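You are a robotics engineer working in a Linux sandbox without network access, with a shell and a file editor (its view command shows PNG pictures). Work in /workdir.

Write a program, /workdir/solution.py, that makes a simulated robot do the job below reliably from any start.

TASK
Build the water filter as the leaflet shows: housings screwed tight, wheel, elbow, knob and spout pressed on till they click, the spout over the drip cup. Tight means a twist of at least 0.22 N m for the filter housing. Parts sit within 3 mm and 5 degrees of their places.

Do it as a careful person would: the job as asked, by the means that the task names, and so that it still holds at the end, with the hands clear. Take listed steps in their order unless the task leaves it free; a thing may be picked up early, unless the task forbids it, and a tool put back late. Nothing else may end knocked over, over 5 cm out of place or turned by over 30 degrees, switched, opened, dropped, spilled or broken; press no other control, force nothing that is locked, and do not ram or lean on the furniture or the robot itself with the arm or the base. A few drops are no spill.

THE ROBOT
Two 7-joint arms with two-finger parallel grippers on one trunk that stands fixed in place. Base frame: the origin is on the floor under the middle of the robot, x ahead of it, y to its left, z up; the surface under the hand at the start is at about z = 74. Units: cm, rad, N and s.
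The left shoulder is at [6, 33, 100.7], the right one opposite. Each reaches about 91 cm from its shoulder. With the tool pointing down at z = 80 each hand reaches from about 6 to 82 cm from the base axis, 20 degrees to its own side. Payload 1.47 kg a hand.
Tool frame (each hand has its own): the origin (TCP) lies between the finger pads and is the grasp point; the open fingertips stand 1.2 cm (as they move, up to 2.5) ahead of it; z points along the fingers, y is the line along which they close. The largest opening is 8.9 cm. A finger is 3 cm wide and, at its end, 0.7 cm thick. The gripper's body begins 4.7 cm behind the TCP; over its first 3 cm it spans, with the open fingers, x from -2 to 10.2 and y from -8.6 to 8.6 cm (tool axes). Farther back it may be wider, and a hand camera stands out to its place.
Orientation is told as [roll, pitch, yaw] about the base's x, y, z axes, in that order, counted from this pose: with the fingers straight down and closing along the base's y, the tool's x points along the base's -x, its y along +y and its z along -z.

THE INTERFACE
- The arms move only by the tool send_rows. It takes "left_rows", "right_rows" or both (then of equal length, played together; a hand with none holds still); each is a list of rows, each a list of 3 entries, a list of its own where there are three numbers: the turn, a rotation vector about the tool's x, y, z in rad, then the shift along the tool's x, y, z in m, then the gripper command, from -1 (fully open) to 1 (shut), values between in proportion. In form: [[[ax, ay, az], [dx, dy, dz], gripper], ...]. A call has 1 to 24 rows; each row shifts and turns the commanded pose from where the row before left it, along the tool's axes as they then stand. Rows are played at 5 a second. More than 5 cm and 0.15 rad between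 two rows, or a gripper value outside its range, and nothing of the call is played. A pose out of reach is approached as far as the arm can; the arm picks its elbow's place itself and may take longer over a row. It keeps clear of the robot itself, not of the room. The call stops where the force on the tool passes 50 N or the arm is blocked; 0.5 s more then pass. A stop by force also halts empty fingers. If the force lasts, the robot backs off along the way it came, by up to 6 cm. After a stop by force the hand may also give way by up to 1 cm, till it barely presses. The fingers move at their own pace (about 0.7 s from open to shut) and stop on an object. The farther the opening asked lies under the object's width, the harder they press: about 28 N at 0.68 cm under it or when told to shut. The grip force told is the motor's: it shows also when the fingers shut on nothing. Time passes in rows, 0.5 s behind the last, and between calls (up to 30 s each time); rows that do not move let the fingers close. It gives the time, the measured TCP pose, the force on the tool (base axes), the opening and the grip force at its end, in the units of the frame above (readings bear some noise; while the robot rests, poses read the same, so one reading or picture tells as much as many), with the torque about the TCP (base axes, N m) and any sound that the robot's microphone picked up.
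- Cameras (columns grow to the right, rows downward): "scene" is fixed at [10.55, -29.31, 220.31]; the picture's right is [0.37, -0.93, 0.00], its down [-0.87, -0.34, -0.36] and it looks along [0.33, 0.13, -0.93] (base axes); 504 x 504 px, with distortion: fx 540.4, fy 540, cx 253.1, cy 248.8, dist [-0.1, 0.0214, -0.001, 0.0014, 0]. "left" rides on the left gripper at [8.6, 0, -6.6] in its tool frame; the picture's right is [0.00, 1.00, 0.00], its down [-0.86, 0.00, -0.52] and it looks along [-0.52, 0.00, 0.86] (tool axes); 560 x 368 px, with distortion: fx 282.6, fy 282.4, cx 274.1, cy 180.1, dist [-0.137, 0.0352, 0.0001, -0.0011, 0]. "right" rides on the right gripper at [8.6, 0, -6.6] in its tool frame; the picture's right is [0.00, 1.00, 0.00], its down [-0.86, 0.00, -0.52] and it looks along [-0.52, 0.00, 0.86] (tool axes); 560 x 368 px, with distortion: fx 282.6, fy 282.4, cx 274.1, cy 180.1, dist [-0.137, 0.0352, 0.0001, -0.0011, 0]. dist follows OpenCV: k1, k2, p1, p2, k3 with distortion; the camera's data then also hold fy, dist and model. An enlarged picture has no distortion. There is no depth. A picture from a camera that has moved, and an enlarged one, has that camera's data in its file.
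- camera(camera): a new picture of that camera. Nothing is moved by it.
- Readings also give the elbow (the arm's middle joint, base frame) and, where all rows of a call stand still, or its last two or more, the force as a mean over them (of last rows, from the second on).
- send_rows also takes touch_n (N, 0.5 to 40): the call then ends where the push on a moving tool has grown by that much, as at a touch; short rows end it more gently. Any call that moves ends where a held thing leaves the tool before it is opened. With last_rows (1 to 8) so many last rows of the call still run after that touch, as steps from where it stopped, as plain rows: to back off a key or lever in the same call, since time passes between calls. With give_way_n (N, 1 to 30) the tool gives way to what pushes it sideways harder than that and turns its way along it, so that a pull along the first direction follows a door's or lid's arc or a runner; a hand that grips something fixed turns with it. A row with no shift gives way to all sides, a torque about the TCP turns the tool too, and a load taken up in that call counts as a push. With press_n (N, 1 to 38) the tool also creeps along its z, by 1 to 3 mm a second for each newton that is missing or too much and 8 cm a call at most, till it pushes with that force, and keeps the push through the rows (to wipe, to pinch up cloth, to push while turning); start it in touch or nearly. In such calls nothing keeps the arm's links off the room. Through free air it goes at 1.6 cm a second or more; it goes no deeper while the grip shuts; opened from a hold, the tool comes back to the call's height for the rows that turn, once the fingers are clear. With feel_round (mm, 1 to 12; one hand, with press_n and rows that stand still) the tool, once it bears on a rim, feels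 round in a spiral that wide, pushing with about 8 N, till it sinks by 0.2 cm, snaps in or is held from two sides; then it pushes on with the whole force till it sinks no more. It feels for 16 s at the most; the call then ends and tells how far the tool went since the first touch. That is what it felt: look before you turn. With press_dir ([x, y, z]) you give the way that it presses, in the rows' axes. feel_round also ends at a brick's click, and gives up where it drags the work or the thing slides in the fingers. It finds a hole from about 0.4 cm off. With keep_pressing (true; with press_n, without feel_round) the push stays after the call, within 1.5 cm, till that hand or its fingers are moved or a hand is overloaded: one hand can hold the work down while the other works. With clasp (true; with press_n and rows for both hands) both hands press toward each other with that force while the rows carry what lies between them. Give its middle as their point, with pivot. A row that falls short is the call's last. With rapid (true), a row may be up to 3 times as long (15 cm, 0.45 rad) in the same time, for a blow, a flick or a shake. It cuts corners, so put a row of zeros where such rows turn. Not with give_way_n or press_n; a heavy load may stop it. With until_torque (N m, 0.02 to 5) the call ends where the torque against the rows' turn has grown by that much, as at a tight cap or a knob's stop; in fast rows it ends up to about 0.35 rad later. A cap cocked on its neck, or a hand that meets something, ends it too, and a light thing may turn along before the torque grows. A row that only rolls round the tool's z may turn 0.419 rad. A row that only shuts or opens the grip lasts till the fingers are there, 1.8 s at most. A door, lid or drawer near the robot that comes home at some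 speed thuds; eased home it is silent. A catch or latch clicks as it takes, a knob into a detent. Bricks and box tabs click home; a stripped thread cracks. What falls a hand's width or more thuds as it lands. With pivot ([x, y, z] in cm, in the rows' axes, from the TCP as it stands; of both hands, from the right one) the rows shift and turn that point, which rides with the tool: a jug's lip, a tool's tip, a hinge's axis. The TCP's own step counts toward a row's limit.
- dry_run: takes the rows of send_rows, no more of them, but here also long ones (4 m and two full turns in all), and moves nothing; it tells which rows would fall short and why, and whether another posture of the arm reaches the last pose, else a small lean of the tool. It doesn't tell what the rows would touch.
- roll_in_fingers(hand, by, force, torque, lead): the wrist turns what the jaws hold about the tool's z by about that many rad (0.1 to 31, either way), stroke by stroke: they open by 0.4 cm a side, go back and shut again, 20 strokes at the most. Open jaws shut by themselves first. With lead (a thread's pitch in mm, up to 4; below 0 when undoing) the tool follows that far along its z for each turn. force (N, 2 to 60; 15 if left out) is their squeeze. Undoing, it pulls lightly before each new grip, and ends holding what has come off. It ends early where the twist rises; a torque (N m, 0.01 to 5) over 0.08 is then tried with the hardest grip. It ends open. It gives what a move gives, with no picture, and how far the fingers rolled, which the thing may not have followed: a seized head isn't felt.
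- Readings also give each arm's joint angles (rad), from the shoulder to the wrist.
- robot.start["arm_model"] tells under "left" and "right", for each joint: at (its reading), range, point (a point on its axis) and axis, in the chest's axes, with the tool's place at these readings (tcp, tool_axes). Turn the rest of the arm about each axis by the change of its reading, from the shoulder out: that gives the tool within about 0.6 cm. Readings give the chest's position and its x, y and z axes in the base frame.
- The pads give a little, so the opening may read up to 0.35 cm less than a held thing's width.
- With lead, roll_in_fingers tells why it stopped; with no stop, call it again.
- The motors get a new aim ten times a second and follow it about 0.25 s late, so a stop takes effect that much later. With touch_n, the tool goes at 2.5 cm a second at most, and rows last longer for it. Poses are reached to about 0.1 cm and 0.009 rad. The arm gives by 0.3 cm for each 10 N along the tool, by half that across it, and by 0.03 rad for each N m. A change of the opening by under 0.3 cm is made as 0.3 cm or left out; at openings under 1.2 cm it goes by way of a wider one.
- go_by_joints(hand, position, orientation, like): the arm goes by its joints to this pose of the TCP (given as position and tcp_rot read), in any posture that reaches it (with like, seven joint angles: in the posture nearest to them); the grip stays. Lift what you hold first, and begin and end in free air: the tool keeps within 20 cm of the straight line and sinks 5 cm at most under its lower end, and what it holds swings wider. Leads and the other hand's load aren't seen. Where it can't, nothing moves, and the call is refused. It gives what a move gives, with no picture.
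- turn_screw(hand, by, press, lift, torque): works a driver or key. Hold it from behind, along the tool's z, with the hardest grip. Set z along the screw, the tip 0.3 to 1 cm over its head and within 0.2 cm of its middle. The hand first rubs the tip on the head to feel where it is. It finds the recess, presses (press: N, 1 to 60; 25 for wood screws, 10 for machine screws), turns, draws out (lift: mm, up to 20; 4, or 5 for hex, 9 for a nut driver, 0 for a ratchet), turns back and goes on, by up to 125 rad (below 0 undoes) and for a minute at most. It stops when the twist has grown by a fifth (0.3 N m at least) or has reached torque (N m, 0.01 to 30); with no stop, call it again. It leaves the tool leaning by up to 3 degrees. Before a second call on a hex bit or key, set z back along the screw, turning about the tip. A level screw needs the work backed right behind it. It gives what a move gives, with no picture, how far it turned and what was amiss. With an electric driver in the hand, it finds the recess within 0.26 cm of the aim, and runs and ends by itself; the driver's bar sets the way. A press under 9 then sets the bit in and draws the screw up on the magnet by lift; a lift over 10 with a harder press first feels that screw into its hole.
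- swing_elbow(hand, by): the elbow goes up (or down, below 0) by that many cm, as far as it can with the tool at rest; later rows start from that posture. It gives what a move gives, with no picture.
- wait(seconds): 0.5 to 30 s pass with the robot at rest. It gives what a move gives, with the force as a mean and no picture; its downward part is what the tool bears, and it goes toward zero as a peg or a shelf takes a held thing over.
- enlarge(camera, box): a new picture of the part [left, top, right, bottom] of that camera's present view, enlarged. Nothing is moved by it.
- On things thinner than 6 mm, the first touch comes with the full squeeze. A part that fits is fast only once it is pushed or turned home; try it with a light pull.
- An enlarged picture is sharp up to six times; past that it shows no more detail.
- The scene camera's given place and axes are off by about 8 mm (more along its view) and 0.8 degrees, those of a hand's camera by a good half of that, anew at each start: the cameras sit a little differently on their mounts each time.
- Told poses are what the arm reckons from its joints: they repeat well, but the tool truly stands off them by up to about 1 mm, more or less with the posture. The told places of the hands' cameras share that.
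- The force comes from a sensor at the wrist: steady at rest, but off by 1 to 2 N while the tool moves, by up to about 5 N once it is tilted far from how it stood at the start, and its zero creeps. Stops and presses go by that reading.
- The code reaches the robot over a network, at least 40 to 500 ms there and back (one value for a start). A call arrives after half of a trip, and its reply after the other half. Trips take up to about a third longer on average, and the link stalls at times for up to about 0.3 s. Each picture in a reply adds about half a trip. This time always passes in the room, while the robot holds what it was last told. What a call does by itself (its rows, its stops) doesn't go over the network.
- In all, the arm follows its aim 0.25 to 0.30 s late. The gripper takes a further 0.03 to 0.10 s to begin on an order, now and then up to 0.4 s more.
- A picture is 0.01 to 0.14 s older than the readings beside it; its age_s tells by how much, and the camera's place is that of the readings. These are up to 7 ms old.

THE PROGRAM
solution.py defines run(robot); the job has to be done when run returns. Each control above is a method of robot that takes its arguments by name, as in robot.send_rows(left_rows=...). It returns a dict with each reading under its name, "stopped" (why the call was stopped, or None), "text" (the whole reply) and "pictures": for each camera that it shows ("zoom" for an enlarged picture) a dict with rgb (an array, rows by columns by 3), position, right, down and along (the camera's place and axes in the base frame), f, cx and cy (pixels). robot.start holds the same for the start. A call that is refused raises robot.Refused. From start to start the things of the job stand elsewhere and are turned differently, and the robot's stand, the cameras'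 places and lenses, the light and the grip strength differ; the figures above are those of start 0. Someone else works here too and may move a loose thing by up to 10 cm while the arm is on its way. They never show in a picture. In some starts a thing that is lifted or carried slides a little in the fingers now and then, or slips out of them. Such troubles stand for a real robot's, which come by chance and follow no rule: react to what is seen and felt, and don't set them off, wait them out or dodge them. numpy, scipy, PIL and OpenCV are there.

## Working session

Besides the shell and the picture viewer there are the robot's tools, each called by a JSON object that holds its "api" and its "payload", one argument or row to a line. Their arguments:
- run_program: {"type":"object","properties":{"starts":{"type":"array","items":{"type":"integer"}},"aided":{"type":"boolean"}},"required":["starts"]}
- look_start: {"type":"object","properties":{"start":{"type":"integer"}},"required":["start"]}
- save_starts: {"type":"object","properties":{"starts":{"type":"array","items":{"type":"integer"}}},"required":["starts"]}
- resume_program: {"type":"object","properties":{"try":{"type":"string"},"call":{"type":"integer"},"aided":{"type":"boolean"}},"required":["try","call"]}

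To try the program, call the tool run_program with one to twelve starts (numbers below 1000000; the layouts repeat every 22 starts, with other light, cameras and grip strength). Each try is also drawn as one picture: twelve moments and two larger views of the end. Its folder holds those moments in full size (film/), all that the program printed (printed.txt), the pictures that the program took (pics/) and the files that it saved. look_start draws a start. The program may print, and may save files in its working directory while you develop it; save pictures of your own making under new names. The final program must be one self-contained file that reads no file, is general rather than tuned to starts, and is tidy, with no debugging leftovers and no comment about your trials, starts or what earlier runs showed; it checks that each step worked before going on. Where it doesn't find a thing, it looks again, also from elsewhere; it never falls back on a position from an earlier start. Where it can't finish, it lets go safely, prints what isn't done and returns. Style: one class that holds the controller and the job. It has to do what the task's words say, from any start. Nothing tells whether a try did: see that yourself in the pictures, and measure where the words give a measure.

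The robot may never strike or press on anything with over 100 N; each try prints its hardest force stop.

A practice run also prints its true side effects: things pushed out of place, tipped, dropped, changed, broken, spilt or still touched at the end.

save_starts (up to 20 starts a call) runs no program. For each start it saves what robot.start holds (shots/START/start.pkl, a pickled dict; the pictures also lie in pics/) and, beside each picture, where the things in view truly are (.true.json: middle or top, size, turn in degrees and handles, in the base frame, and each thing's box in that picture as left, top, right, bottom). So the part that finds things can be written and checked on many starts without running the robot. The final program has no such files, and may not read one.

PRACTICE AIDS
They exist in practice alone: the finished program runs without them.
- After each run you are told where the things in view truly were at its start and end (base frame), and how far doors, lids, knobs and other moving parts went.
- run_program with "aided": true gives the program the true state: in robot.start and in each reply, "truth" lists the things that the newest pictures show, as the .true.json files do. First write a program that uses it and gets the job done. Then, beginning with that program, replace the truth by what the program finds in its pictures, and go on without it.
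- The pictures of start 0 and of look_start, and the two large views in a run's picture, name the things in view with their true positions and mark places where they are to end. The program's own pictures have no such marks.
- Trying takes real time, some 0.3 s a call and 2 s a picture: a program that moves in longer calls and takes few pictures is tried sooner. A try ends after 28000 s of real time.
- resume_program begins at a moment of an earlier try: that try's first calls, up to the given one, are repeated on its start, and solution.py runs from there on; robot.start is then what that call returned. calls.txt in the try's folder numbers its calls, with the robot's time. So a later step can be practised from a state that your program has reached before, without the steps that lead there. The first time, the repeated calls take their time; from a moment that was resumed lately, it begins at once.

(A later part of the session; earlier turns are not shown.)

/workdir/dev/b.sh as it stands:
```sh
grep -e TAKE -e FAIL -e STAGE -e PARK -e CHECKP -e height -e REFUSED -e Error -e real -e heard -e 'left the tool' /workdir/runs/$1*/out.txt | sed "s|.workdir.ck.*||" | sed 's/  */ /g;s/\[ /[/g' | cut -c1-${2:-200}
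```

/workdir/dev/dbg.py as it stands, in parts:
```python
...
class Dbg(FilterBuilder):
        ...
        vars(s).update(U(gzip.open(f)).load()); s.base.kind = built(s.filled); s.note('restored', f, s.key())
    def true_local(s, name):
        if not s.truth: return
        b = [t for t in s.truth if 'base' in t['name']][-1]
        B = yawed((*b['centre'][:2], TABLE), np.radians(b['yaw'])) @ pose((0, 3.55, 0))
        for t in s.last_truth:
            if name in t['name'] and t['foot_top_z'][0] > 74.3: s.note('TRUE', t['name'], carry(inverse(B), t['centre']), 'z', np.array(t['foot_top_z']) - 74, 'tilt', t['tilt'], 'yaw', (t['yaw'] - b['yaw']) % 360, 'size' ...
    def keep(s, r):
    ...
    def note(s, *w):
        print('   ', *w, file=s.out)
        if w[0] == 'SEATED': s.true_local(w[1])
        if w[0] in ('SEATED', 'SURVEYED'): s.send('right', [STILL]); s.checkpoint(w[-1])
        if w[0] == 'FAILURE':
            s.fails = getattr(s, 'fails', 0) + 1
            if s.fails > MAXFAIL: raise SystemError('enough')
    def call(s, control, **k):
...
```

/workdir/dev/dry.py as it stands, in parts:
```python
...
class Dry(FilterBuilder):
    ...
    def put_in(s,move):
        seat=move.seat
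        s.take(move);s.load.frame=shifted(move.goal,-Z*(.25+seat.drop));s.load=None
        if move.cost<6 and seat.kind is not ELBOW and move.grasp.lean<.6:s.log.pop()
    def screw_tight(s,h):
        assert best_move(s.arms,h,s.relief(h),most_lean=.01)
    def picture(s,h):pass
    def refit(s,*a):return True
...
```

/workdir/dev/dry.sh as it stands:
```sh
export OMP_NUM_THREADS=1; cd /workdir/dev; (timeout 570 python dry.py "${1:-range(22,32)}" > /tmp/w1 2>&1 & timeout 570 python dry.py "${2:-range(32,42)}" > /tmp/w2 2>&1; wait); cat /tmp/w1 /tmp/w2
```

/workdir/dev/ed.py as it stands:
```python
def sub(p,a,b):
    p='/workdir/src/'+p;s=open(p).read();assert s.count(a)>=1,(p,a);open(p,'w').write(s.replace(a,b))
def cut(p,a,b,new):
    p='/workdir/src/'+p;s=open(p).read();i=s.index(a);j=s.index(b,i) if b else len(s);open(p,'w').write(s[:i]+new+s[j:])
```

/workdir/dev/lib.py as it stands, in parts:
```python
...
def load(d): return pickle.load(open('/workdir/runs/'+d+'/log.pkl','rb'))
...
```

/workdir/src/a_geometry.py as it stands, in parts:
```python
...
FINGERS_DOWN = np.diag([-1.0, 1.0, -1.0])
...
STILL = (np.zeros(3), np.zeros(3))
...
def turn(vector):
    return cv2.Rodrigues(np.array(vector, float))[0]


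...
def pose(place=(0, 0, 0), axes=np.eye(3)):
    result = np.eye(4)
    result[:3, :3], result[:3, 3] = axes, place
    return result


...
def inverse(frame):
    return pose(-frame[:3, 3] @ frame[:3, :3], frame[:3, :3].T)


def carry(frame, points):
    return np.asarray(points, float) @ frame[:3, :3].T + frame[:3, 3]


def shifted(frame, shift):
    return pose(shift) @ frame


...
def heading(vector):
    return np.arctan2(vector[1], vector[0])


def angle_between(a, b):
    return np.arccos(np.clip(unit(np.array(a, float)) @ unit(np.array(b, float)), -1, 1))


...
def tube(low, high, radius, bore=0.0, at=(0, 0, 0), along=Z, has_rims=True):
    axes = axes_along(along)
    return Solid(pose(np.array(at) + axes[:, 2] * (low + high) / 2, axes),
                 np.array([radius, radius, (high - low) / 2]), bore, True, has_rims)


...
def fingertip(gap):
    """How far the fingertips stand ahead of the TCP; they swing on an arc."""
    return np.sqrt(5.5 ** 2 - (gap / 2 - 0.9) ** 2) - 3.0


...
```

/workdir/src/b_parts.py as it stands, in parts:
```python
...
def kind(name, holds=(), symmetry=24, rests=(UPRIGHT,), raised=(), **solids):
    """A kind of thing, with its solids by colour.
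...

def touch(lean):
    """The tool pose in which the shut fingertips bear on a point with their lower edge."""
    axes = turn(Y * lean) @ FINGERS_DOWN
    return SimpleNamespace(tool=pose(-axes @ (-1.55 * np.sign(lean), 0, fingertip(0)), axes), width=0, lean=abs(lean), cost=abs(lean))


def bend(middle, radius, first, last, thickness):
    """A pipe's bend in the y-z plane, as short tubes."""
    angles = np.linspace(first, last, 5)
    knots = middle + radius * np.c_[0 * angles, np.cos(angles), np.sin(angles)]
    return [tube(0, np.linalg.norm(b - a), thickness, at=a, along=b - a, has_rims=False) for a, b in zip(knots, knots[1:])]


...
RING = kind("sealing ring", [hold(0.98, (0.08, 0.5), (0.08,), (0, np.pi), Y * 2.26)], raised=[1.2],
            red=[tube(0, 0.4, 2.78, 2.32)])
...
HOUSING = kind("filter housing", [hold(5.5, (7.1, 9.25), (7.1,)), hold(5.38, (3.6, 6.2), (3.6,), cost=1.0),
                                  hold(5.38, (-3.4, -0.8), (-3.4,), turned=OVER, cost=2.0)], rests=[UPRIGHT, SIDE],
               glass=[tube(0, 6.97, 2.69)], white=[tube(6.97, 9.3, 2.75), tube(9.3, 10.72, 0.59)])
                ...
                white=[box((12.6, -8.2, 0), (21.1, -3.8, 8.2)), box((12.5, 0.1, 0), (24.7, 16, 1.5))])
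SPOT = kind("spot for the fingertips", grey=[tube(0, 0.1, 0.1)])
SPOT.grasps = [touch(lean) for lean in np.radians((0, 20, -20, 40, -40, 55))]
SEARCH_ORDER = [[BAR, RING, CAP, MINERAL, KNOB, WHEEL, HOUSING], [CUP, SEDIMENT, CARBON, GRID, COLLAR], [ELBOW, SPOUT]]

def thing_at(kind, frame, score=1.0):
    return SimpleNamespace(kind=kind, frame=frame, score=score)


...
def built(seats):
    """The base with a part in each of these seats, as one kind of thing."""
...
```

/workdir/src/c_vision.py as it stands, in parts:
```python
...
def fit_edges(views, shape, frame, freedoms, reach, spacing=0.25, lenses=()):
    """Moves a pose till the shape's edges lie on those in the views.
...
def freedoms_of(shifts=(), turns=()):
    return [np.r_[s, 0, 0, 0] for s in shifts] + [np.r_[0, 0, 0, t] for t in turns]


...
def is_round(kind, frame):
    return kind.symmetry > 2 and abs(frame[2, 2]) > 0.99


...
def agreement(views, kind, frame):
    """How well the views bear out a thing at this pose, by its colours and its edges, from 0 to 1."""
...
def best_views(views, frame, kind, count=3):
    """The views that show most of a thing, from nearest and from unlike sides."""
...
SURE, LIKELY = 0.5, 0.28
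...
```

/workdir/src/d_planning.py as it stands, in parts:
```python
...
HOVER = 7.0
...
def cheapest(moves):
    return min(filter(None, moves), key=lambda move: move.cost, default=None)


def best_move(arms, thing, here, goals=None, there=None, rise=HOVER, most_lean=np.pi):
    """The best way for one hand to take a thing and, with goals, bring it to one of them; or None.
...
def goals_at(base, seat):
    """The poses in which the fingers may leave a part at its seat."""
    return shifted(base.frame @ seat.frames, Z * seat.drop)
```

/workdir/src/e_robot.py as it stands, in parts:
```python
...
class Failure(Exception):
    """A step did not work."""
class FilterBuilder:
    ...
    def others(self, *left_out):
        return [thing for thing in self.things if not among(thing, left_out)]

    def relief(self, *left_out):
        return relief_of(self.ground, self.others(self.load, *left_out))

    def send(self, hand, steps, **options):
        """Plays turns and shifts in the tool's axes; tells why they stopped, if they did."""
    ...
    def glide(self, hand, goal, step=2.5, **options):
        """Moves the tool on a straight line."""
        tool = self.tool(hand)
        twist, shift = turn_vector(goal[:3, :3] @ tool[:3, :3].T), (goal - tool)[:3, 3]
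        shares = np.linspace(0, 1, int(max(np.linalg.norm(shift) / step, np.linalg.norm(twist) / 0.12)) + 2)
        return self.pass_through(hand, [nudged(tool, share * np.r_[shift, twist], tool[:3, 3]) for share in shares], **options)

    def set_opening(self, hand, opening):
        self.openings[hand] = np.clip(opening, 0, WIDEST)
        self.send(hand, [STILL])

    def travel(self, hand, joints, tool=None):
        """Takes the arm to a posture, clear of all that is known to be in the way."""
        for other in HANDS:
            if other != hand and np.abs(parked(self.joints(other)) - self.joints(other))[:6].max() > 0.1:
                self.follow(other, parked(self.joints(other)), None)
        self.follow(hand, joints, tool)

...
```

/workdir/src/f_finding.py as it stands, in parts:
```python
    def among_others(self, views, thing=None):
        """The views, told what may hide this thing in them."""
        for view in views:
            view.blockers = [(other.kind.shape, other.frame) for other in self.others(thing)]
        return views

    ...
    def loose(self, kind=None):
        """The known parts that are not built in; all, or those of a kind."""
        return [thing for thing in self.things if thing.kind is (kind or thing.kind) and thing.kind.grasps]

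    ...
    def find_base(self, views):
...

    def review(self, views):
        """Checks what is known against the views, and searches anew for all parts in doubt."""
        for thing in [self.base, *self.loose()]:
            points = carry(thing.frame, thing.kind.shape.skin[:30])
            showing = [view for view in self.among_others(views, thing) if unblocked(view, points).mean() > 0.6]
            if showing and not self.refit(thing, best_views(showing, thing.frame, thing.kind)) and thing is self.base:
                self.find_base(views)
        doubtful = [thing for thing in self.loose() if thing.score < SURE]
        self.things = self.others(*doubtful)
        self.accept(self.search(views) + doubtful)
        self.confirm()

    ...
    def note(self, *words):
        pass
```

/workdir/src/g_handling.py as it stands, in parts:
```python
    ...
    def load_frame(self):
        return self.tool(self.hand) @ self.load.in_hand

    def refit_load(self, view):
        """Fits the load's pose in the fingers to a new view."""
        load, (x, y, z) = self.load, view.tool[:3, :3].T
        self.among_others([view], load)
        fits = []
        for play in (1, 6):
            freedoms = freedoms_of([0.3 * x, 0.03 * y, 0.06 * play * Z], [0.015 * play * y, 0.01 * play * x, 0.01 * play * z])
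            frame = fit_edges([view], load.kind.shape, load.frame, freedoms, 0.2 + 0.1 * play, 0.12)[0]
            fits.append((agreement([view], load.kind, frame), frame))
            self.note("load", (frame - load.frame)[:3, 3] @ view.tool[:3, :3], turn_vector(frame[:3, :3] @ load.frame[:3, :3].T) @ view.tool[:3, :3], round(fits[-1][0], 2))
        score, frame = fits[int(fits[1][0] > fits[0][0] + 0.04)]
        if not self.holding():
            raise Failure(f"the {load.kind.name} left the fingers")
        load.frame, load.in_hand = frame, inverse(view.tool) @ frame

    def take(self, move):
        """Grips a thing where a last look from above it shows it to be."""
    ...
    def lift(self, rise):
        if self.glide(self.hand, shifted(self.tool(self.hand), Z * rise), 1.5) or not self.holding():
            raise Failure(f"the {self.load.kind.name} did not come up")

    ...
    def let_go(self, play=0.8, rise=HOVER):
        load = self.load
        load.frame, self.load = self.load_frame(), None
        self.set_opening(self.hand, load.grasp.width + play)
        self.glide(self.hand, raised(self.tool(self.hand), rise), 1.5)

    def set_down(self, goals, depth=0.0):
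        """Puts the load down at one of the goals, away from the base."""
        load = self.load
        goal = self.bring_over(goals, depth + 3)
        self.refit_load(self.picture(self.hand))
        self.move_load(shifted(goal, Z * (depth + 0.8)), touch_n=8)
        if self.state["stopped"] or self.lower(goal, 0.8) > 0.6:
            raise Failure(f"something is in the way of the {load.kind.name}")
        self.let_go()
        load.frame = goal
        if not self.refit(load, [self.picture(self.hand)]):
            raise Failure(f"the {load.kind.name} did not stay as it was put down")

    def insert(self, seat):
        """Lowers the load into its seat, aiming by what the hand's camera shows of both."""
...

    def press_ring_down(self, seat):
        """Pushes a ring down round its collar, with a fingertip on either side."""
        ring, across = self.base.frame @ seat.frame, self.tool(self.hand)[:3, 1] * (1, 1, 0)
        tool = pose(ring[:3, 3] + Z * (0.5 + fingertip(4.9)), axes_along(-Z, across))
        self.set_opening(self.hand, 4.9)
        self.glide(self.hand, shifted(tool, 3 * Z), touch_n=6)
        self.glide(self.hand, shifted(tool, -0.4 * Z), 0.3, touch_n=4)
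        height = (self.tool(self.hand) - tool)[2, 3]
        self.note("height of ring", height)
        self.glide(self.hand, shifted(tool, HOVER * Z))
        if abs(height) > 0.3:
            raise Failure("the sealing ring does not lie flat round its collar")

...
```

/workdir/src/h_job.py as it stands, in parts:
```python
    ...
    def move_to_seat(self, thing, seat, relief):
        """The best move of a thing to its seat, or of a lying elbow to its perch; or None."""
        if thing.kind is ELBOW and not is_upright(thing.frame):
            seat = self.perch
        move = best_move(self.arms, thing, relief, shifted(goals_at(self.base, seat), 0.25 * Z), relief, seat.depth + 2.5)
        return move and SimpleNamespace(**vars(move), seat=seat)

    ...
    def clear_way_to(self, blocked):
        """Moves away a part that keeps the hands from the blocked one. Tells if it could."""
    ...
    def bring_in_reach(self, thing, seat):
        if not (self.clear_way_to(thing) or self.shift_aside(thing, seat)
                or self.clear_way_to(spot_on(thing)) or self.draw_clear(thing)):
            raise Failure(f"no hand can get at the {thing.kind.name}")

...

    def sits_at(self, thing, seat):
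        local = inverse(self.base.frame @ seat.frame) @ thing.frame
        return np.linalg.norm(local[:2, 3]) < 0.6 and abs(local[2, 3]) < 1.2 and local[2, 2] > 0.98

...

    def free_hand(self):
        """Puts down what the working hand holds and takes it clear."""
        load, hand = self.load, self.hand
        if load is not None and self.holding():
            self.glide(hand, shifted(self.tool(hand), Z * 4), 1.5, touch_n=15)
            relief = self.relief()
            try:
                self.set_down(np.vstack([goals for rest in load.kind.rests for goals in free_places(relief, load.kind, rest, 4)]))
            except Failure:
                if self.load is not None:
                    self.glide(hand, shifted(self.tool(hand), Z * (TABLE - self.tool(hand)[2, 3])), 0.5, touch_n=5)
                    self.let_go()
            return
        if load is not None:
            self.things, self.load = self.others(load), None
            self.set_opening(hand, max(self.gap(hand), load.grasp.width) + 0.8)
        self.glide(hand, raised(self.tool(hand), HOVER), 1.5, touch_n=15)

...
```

View /workdir/v/a.png

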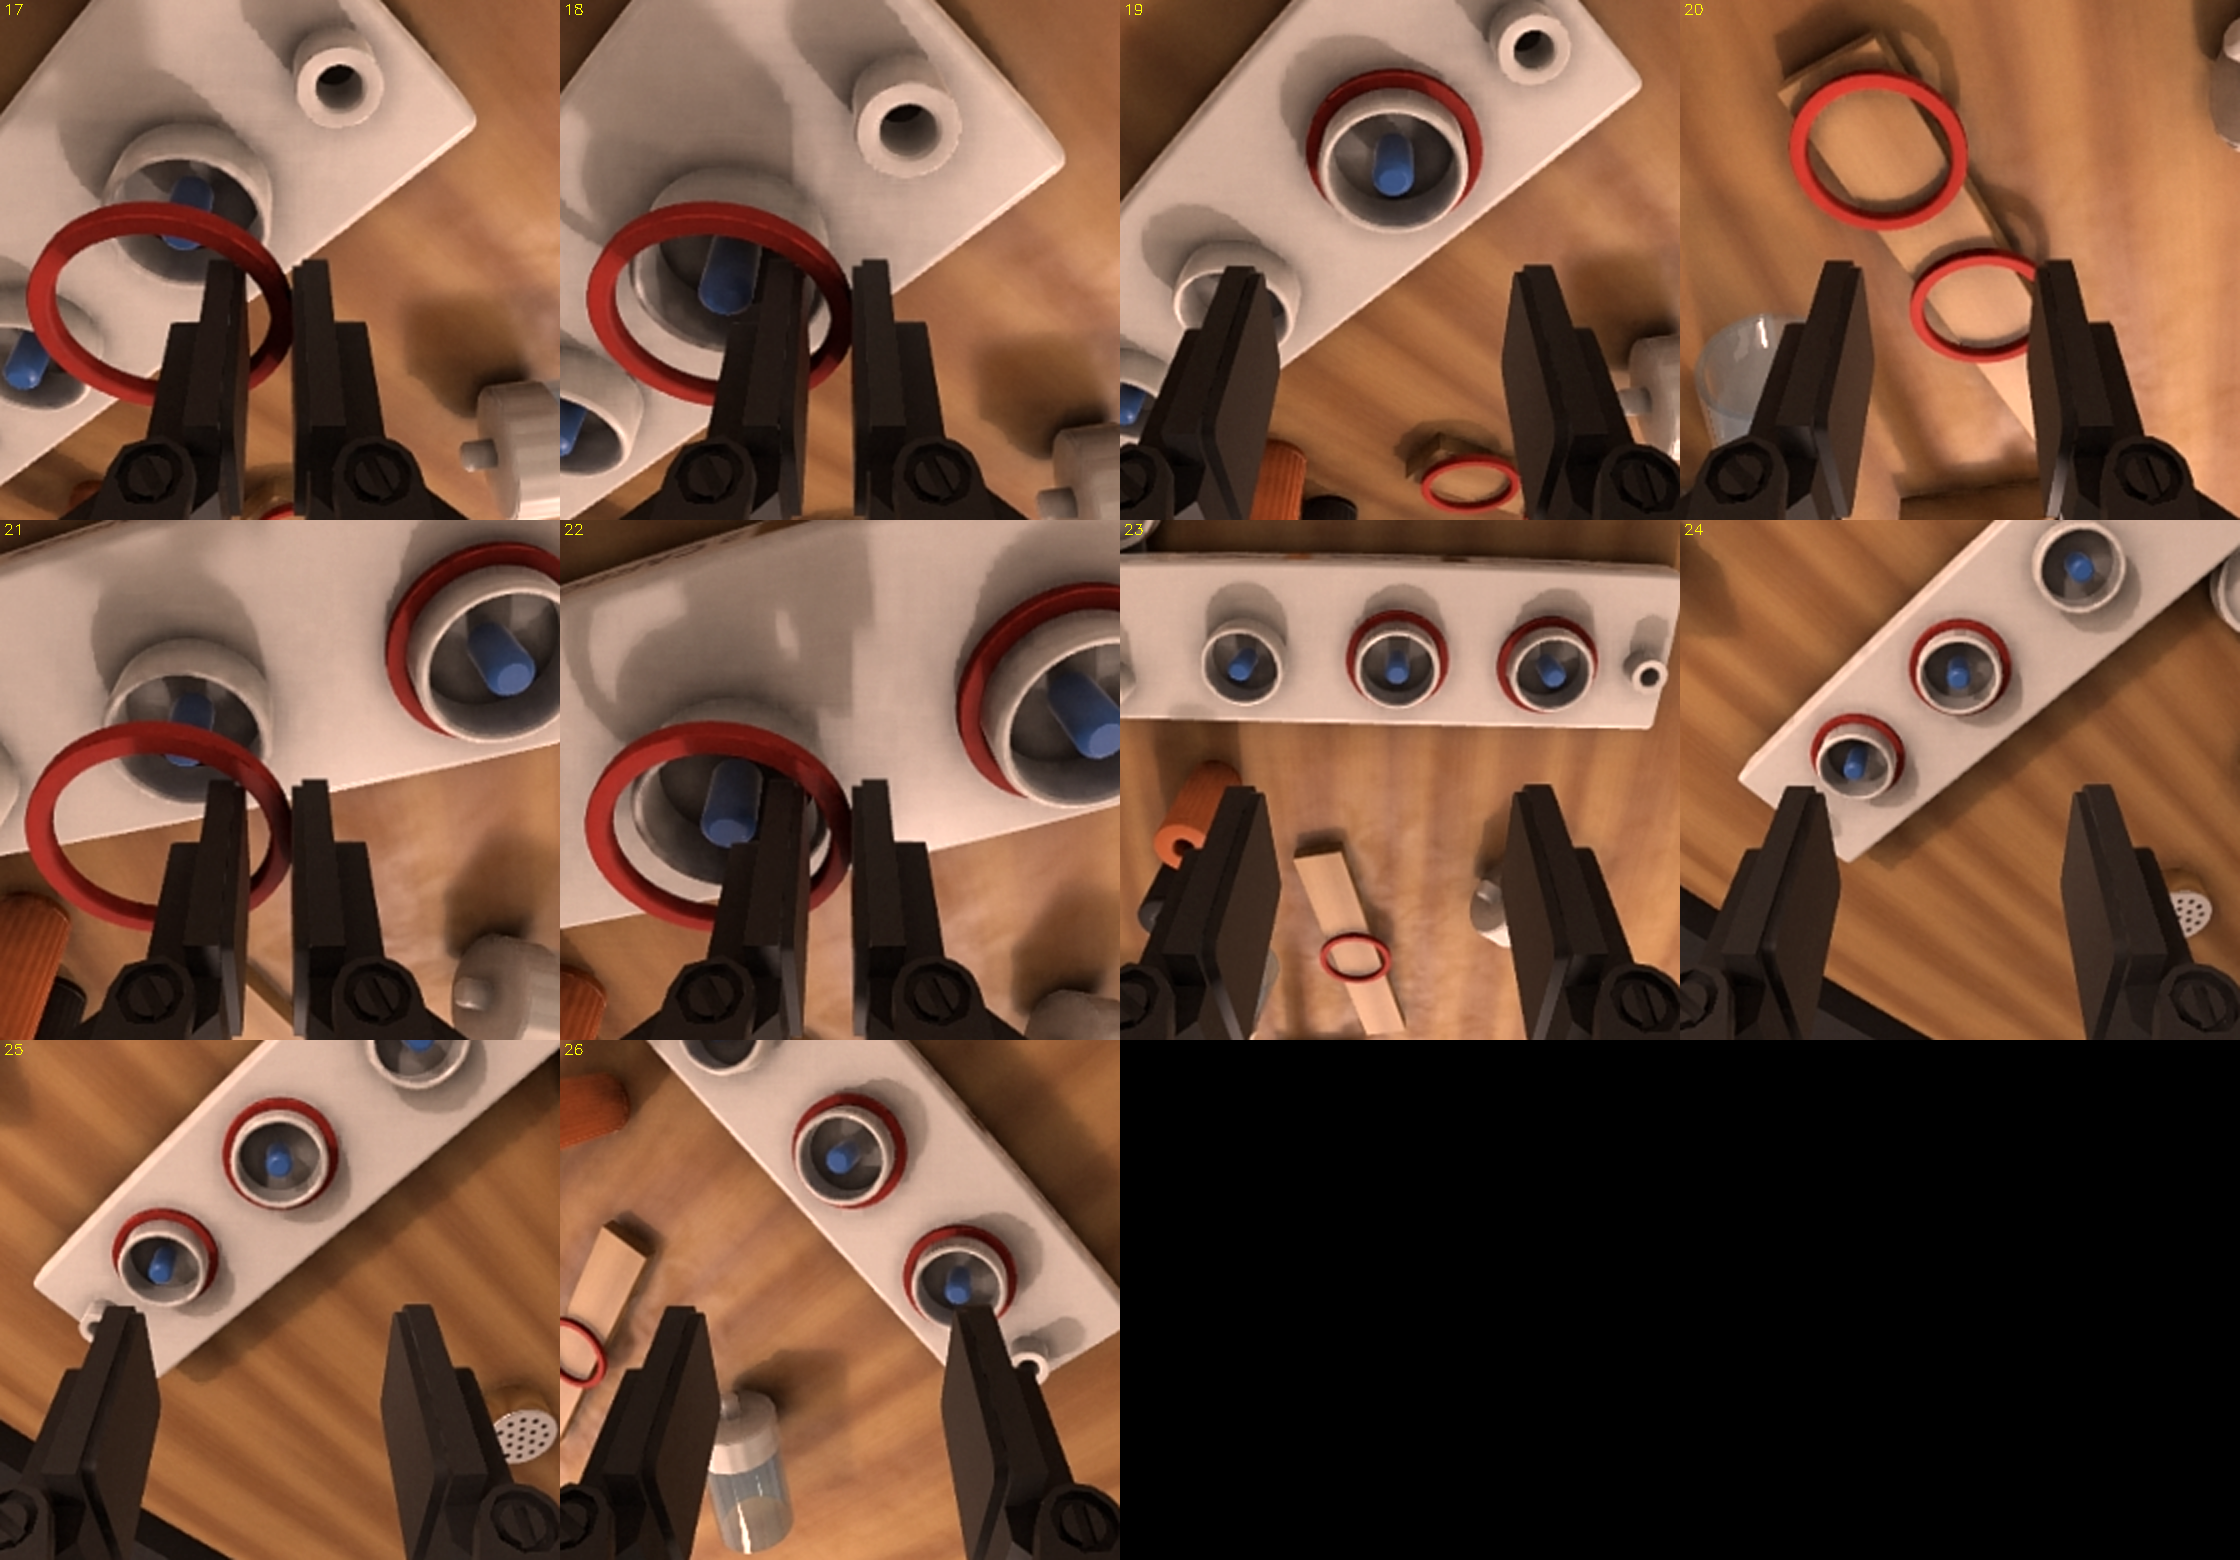

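```bash
cd /workdir/dev; cat > /tmp/e.py <<'E'
import sys; sys.path.insert(0,'/workdir/dev')
from ed import *
cut('b_parts.py','def touch(','def bend','''def fingertips_on(gap):
    """A place to press on, as a kind of thing whose grasps set the lower edge of the fingertips on it."""
    place = kind("place to press on", grey=[tube(0, 0.1, 0.1)])
    for lean in np.radians((0, 15, -15, 30, -30, 50)):
        axes = turn(Y * lean) @ FINGERS_DOWN
        tool = pose(-axes @ (-1.55 * np.sign(lean), 0, fingertip(gap)), axes)
        place.grasps.append(SimpleNamespace(tool=tool, width=gap, lean=abs(lean), cost=2 * abs(lean)))
    return place


''')
cut('b_parts.py','SPOT = kind(','SEARCH_ORDER =','SPOT, RING_RIM = fingertips_on(0), fingertips_on(5.1)\n')
sub('b_parts.py','''    return SimpleNamespace(kind=kind, frame=frame, score=score)''','''    """A thing as it is known: how sure that is, whether it lies flat, and whether it is screwed or clicked fast."""
    return SimpleNamespace(kind=kind, frame=frame, score=score, flat=True, fast=False)''')
cut('f_finding.py','    def refit','    def review','''    def refit(self, thing, views, reach=0.4, loosely=False):
        """Fits a thing's place to new views, loosely its height and tilt too; tells if they bear it out."""
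        size = thing.kind.shape.half.max()
        turns = [] if is_round(thing.kind, thing.frame) else [Z * reach / size / 3]
        freedoms = freedoms_of([reach * X, reach * Y], turns)
        if loosely:
            freedoms = freedoms_of([0.1 * X, 0.1 * Y, reach * Z], [0.1 * X, 0.1 * Y, *turns])
        frame = fit_edges(self.among_others(views, thing), thing.kind.shape, thing.frame, freedoms, reach, min(size ** 0.5 / 10, 0.25))[0]
        score = agreement(views, thing.kind, frame)
        self.note("refit", thing.kind.name, (frame - thing.frame)[:3, 3], round(score, 2))
        thing.frame, thing.score = (frame, max(score, thing.score)) if score > LIKELY else (thing.frame, score)
        return score > LIKELY

    def check_placed(self, thing, frame):
        """Looks how a part sits that the hand has just left at this pose on the base."""
        view, on_base = self.picture(self.hand), inverse(self.base.frame) @ frame
        thing.frame, thing.flat = frame, False
        self.refit(self.base, [view], 0.2)
        thing.frame = self.base.frame @ on_base
        if not self.refit(thing, [view], loosely=True):
            raise Failure(f"the {thing.kind.name} did not stay in its place")
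        self.note("PLACED", thing.kind.name, (inverse(self.base.frame) @ thing.frame)[:3, 3], "tilt", np.degrees(angle_between(thing.frame[:3, 2], Z)).round(1))

''')
sub('f_finding.py','''            if showing and not self.refit(thing, best_views(showing, thing.frame, thing.kind)) and thing is self.base:
                self.find_base(views)''','''            if showing:
                self.refit(thing, best_views(showing, thing.frame, thing.kind), loosely=not thing.flat)
            if self.base.score < LIKELY:
                self.find_base(views)''')
cut('g_handling.py','    def press_ring_down',None,'''    def press_ring_down(self, ring, seat):
        """Pushes a ring down round its collar, with a fingertip on either side."""
        rim = shifted(self.base.frame @ seat.frame, 1.8 * Z)
        move = best_move(self.arms, thing_at(RING_RIM, rim), self.relief(ring))
        if move is None:
            raise Failure("no hand can press the sealing ring down")
        hand, tool = move.hand, move.frame @ move.grasp.tool
        self.set_opening(hand, move.grasp.width)
        self.travel(hand, move.joints)
        for height in (1.0, 0.3):
            self.glide(hand, shifted(tool, height * Z), touch_n=6)
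        self.glide(hand, shifted(tool, -1.5 * Z), 0.3, touch_n=6)
        self.note("height of ring", (self.tool(hand) - tool)[2, 3] + 1.3)
        self.glide(hand, shifted(tool, HOVER * Z))
        self.check_placed(ring, self.base.frame @ seat.frame)

    def press_home(self, goal):
        """Pushes the load on till it clicks."""
        down = (-Z @ self.tool(self.hand)[:3, :3]).tolist()
        for force in (15, 25, 36):
            self.send(self.hand, [STILL] * 6, press_n=force, press_dir=down)
            self.note("height", (self.load_frame() - goal)[:3, 3])
            if "click" in self.state["text"]:
                break
        self.load.fast = True

    def screw_tight(self, housing, seat):
        move = best_move(self.arms, housing, self.relief(housing), most_lean=0.01)
        if move is None:
            raise Failure("the housing cannot be gripped from above")
        self.take(move)
        for _ in range(2):
            if self.call("roll_in_fingers", hand=self.hand, by=31, torque=0.3, lead=1.8)["stopped"]:
                break
        housing.fast = "torque" in (self.state["stopped"] or "")
        self.let_go(1.4)
        self.check_placed(housing, self.base.frame @ seat.frame)
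''')
cut('h_job.py','    def sits_at','    def free_hand','''    def misfit(self, thing, seat):
        """How far a part is from its seat, in units of what may pass."""
        local = inverse(self.base.frame @ seat.frame) @ thing.frame
        yaw = np.abs(np.angle(np.exp(1j * heading(local[:, 0]) * thing.kind.symmetry))) / thing.kind.symmetry
        return max(np.linalg.norm(local[:3, 3]) / 0.3, angle_between(local[:3, 2], Z) / 0.08, yaw / 0.08 * (thing.kind.symmetry <= 2))

    def put_in(self, move):
        thing, seat = move.thing, move.seat
        self.take(move)
        self.lift(HOVER)
        goal = self.insert(seat)
        if seat.clicks:
            self.press_home(goal)
        self.let_go(0.5 if thing.kind is RING else 0.8)
        self.check_placed(thing, goal if thing.kind is HOUSING else shifted(goal, -Z * seat.drop))

    def fetch(self, candidates, seat):
        """Puts one of the candidates into the seat, or else makes that easier."""
        move = cheapest(self.move_to_seat(thing, seat, self.relief(thing)) for thing in candidates)
        if move:
            self.put_in(move)
        elif not self.clear_way_to(thing_at(seat.kind, shifted(goals_at(self.base, seat)[0], 0.25 * Z))):
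            pick = cheapest(best_move(self.arms, thing, self.relief(thing)) for thing in candidates)
            self.bring_in_reach(pick.thing if pick else candidates[0], seat)

    def advance(self, seat):
        """Takes one step toward filling a seat; tells if it is filled."""
        if not self.loose(seat.kind):
            raise Failure(f"a {seat.kind.name} is missing")
        thing = min(self.loose(seat.kind), key=lambda thing: self.misfit(thing, seat))
        misfit = self.misfit(thing, seat)
        if misfit < 1 and (thing.fast or not seat.clicks and seat.kind is not HOUSING):
            self.things = self.others(thing)
            self.filled.append(seat)
            self.base.kind = built(self.filled)
            self.note("SEATED", seat.kind.name)
            return True
        if misfit < 4 and seat.kind is HOUSING:
            self.screw_tight(thing, seat)
        elif misfit < 7 and seat.kind is RING:
            self.press_ring_down(thing, seat)
        else:
            self.fetch([thing] if misfit < 10 else self.loose(seat.kind), seat)
        return False

''')
sub('g_handling.py','''        load.frame = goal
''','''        load.frame, load.flat = goal, True
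''')
E
python /tmp/e.py; python - <<'E'
p='/workdir/dev/dry.py';s=open(p).read()
s=s.replace("s.load.frame=shifted(move.goal,-Z*(.25+seat.drop));","s.load.frame=shifted(move.goal,-Z*(.25+seat.drop));s.load.fast=seat.clicks;")
s=s.replace("def screw_tight(s,h):\n","def screw_tight(s,h,q):\n        h.fast=True\n")
open(p,'w').write(s)
p='/workdir/dev/dbg.py';s=open(p).read()
s=s.replace("if w[0] == 'SEATED': s.true_local(w[1])","if w[0] == 'PLACED': s.true_local(w[1], w[2])")
s=s.replace("def true_local(s, name):","def true_local(s, name, near):")
s=s.replace("and t['foot_top_z'][0] > 74.3: s.note('TRUE', t['name'], carry","and np.linalg.norm((carry(inverse(B), t['centre']) - near)[:2]) < 6: s.note('TRUE', carry").replace(", 'size', t['size'], 'base', b['centre'], b['yaw'])",")")
open(p,'w').write(s)
E
sed -i 's/-e TAKE/-e PLACED -e TRUE -e DRAW -e TAKE/; s/-e CHECKP //' b.sh; cd ..; rm ck/*; sh mk.sh dev/x0.py
```

```text
(no output)
```

{"api": "run_program", "payload": {
  "starts": [25,30],
  "aided": true
}}

```text
start 25: the program ran to its end; ended at 1622 s after 717 calls; force stops 0; side effects: none; picture: runs/029_start25/film.png
truly, at the start (base frame, cm): water filter base middle [61.4, -3.5, 76.4], turned -90.0 degrees; sealing ring middle [54.4, 35.5, 75.4], turned 90.0 degrees; sediment cartridge middle [83.6, 21.8, 77.5], turned -102.0 degrees; cartridge cap middle [47.4, -4.4, 75.1], turned 124.0 degrees; sealing ring middle [54.4, 28.0, 75.4], turned 90.0 degrees; carbon cartridge middle [37.7, 8.1, 77.5], turned 68.0 degrees; cartridge cap middle [53.1, -26.7, 75.1], turned -171.0 degrees; sealing ring middle [54.4, 20.5, 75.4], turned 90.0 degrees; mineral cartridge middle [61.6, 28.0, 77.5], turned 55.0 degrees; cartridge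 cap middle [37.9, -29.4, 75.1], turned 109.0 degrees; top bar middle [74.6, -8.7, 75.4], turned -98.0 degrees; spout collar middle [47.6, -16.8, 75.0], turned -6.0 degrees; drip cup middle [38.7, -10.9, 75.1], turned 10.0 degrees; drip grid middle [45.7, -42.9, 75.3], turned -75.0 degrees; filter housing middle [72.0, 28.3, 76.7], turned -57.0 degrees; filter housing middle [43.2, 31.3, 76.7], turned -134.0 degrees
truly, at the end (base frame, cm): water filter base middle [61.2, -3.5, 76.4], turned -90.0 degrees; sealing ring middle [65.3, -1.0, 77.0], turned 61.0 degrees; sediment cartridge middle [65.4, 7.3, 80.3], turned 167.0 degrees; cartridge cap middle [65.4, 7.4, 84.1], turned 34.0 degrees; sealing ring middle [65.4, 7.4, 77.0], turned 47.0 degrees; carbon cartridge middle [65.3, -1.0, 80.3], turned -24.0 degrees; cartridge cap middle [65.4, -1.0, 84.1], turned 99.0 degrees; sealing ring middle [65.3, -9.3, 77.0], turned 91.0 degrees; mineral cartridge middle [65.3, -9.3, 80.3], turned 100.0 degrees; cartridge cap middle [65.3, -9.3, 84.1], turned 15.0 degrees; top bar middle [65.3, -1.0, 88.1], turned 89.0 degrees; spout collar middle [66.6, -17.2, 77.8], turned 121.0 degrees; drip cup middle [56.3, -17.1, 75.9], turned 9.0 degrees; drip grid middle [56.3, -17.1, 76.5], turned 90.0 degrees; filter housing middle [65.2, -9.3, 82.7], turned -162.0 degrees; filter housing middle [65.3, -1.0, 82.7], turned -163.0 degrees
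Trying again: no hand can get at the drip grid.
Trying again: the spout does not go into its place.
Trying again: no hand can get at the spout.
Trying again: no hand can get at the spout.
ll last):
  File "solution.py", line 1855, in run
    try: main(s)
         ~~~~^^^
  File "solution.py", line 1859, in main
    if not s.resumed: return s.build()
                             ~~~~~~~^^
  File "solution.py", line 1771, in build
    self.persist(self.advance, seat)
    ~~~~~~~~~~~~^^^^^^^^^^^^^^^^^^^^
  File "solution.py", line 1761, in persist
    self.note("FAILURE", failure)
    ~~~~~~~~~^^^^^^^^^^^^^^^^^^^^
  File "solution.py", line 1831, in note
    if s.fails > MAXFAIL: raise SystemError('enough')
                          ^^^^^^^^^^^^^^^^^^^^^^^^^^^
SystemError: enough

start 30: the program ran to its end; ended at 227 s after 157 calls; force stops 0; side effects: none; picture: runs/029_start30/film.png
truly, at the start (base frame, cm): water filter base middle [51.7, 0.5, 76.4], turned -1.0 degrees; sealing ring middle [51.0, 37.9, 75.4], turned 102.0 degrees; sediment cartridge middle [87.4, 35.4, 77.5], turned -33.0 degrees; cartridge cap middle [56.6, -38.4, 75.1], turned 8.0 degrees; sealing ring middle [52.7, 30.5, 75.4], turned 102.0 degrees; carbon cartridge middle [64.1, 20.7, 77.5], turned -116.0 degrees; cartridge cap middle [83.1, -33.7, 75.1], turned 87.0 degrees; sealing ring middle [54.3, 23.2, 75.4], turned 102.0 degrees; mineral cartridge middle [61.6, 14.6, 77.5], turned -112.0 degrees; cartridge cap middle [38.3, -41.9, 75.1], turned -94.0 degrees; top bar middle [73.4, -1.3, 75.4], turned -91.0 degrees; spout collar middle [58.6, -15.3, 75.0], turned 12.0 degrees; drip cup middle [91.2, -31.6, 75.1], turned 79.0 degrees; drip grid middle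 [46.6, -20.8, 75.3], turned -127.0 degrees; filter housing middle [39.4, 24.9, 76.7], turned 141.0 degrees; filter housing middle [63.1, 35.0, 76.7], turned -111.0 degrees
truly, at the end (base frame, cm): water filter base middle [51.7, 0.5, 76.4], turned -1.0 degrees; sealing ring middle [41.0, 4.9, 77.0], turned 100.0 degrees; sediment cartridge middle [87.4, 35.4, 77.5], turned -33.0 degrees; cartridge cap middle [56.6, -38.4, 75.1], turned 8.0 degrees; sealing ring middle [57.6, 4.5, 77.0], turned 101.0 degrees; carbon cartridge middle [64.1, 20.7, 77.5], turned -116.0 degrees; cartridge cap middle [83.1, -33.7, 75.1], turned 87.0 degrees; sealing ring middle [49.3, 4.7, 77.8], turned 106.0 degrees; mineral cartridge middle [61.6, 14.6, 77.5], turned -112.0 degrees; cartridge cap middle [38.3, -41.9, 75.1], turned -94.0 degrees; top bar middle [73.4, -1.3, 75.4], turned -91.0 degrees; spout collar middle [58.6, -15.3, 75.0], turned 12.0 degrees; drip cup middle [91.2, -31.6, 75.1], turned 79.0 degrees; drip grid middle [46.6, -20.8, 75.3], turned -127.0 degrees; filter housing middle [39.4, 24.9, 76.7], turned 141.0 degrees; filter housing middle [63.1, 35.0, 76.7], turned -111.0 degrees
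Traceback (most recent call last):
  File "solution.py", line 1855, in run
    try: main(s)
         ~~~~^^^
  File "solution.py", line 1859, in main
    if not s.resumed: return s.build()
                             ~~~~~~~^^
  File "solution.py", line 1771, in build
    self.persist(self.advance, seat)
    ~~~~~~~~~~~~^^^^^^^^^^^^^^^^^^^^
  File "solution.py", line 1763, in persist
    raise Failure(last or "the part could not be brought to its place")
<run_path>.Failure: the part could not be brought to its place
```

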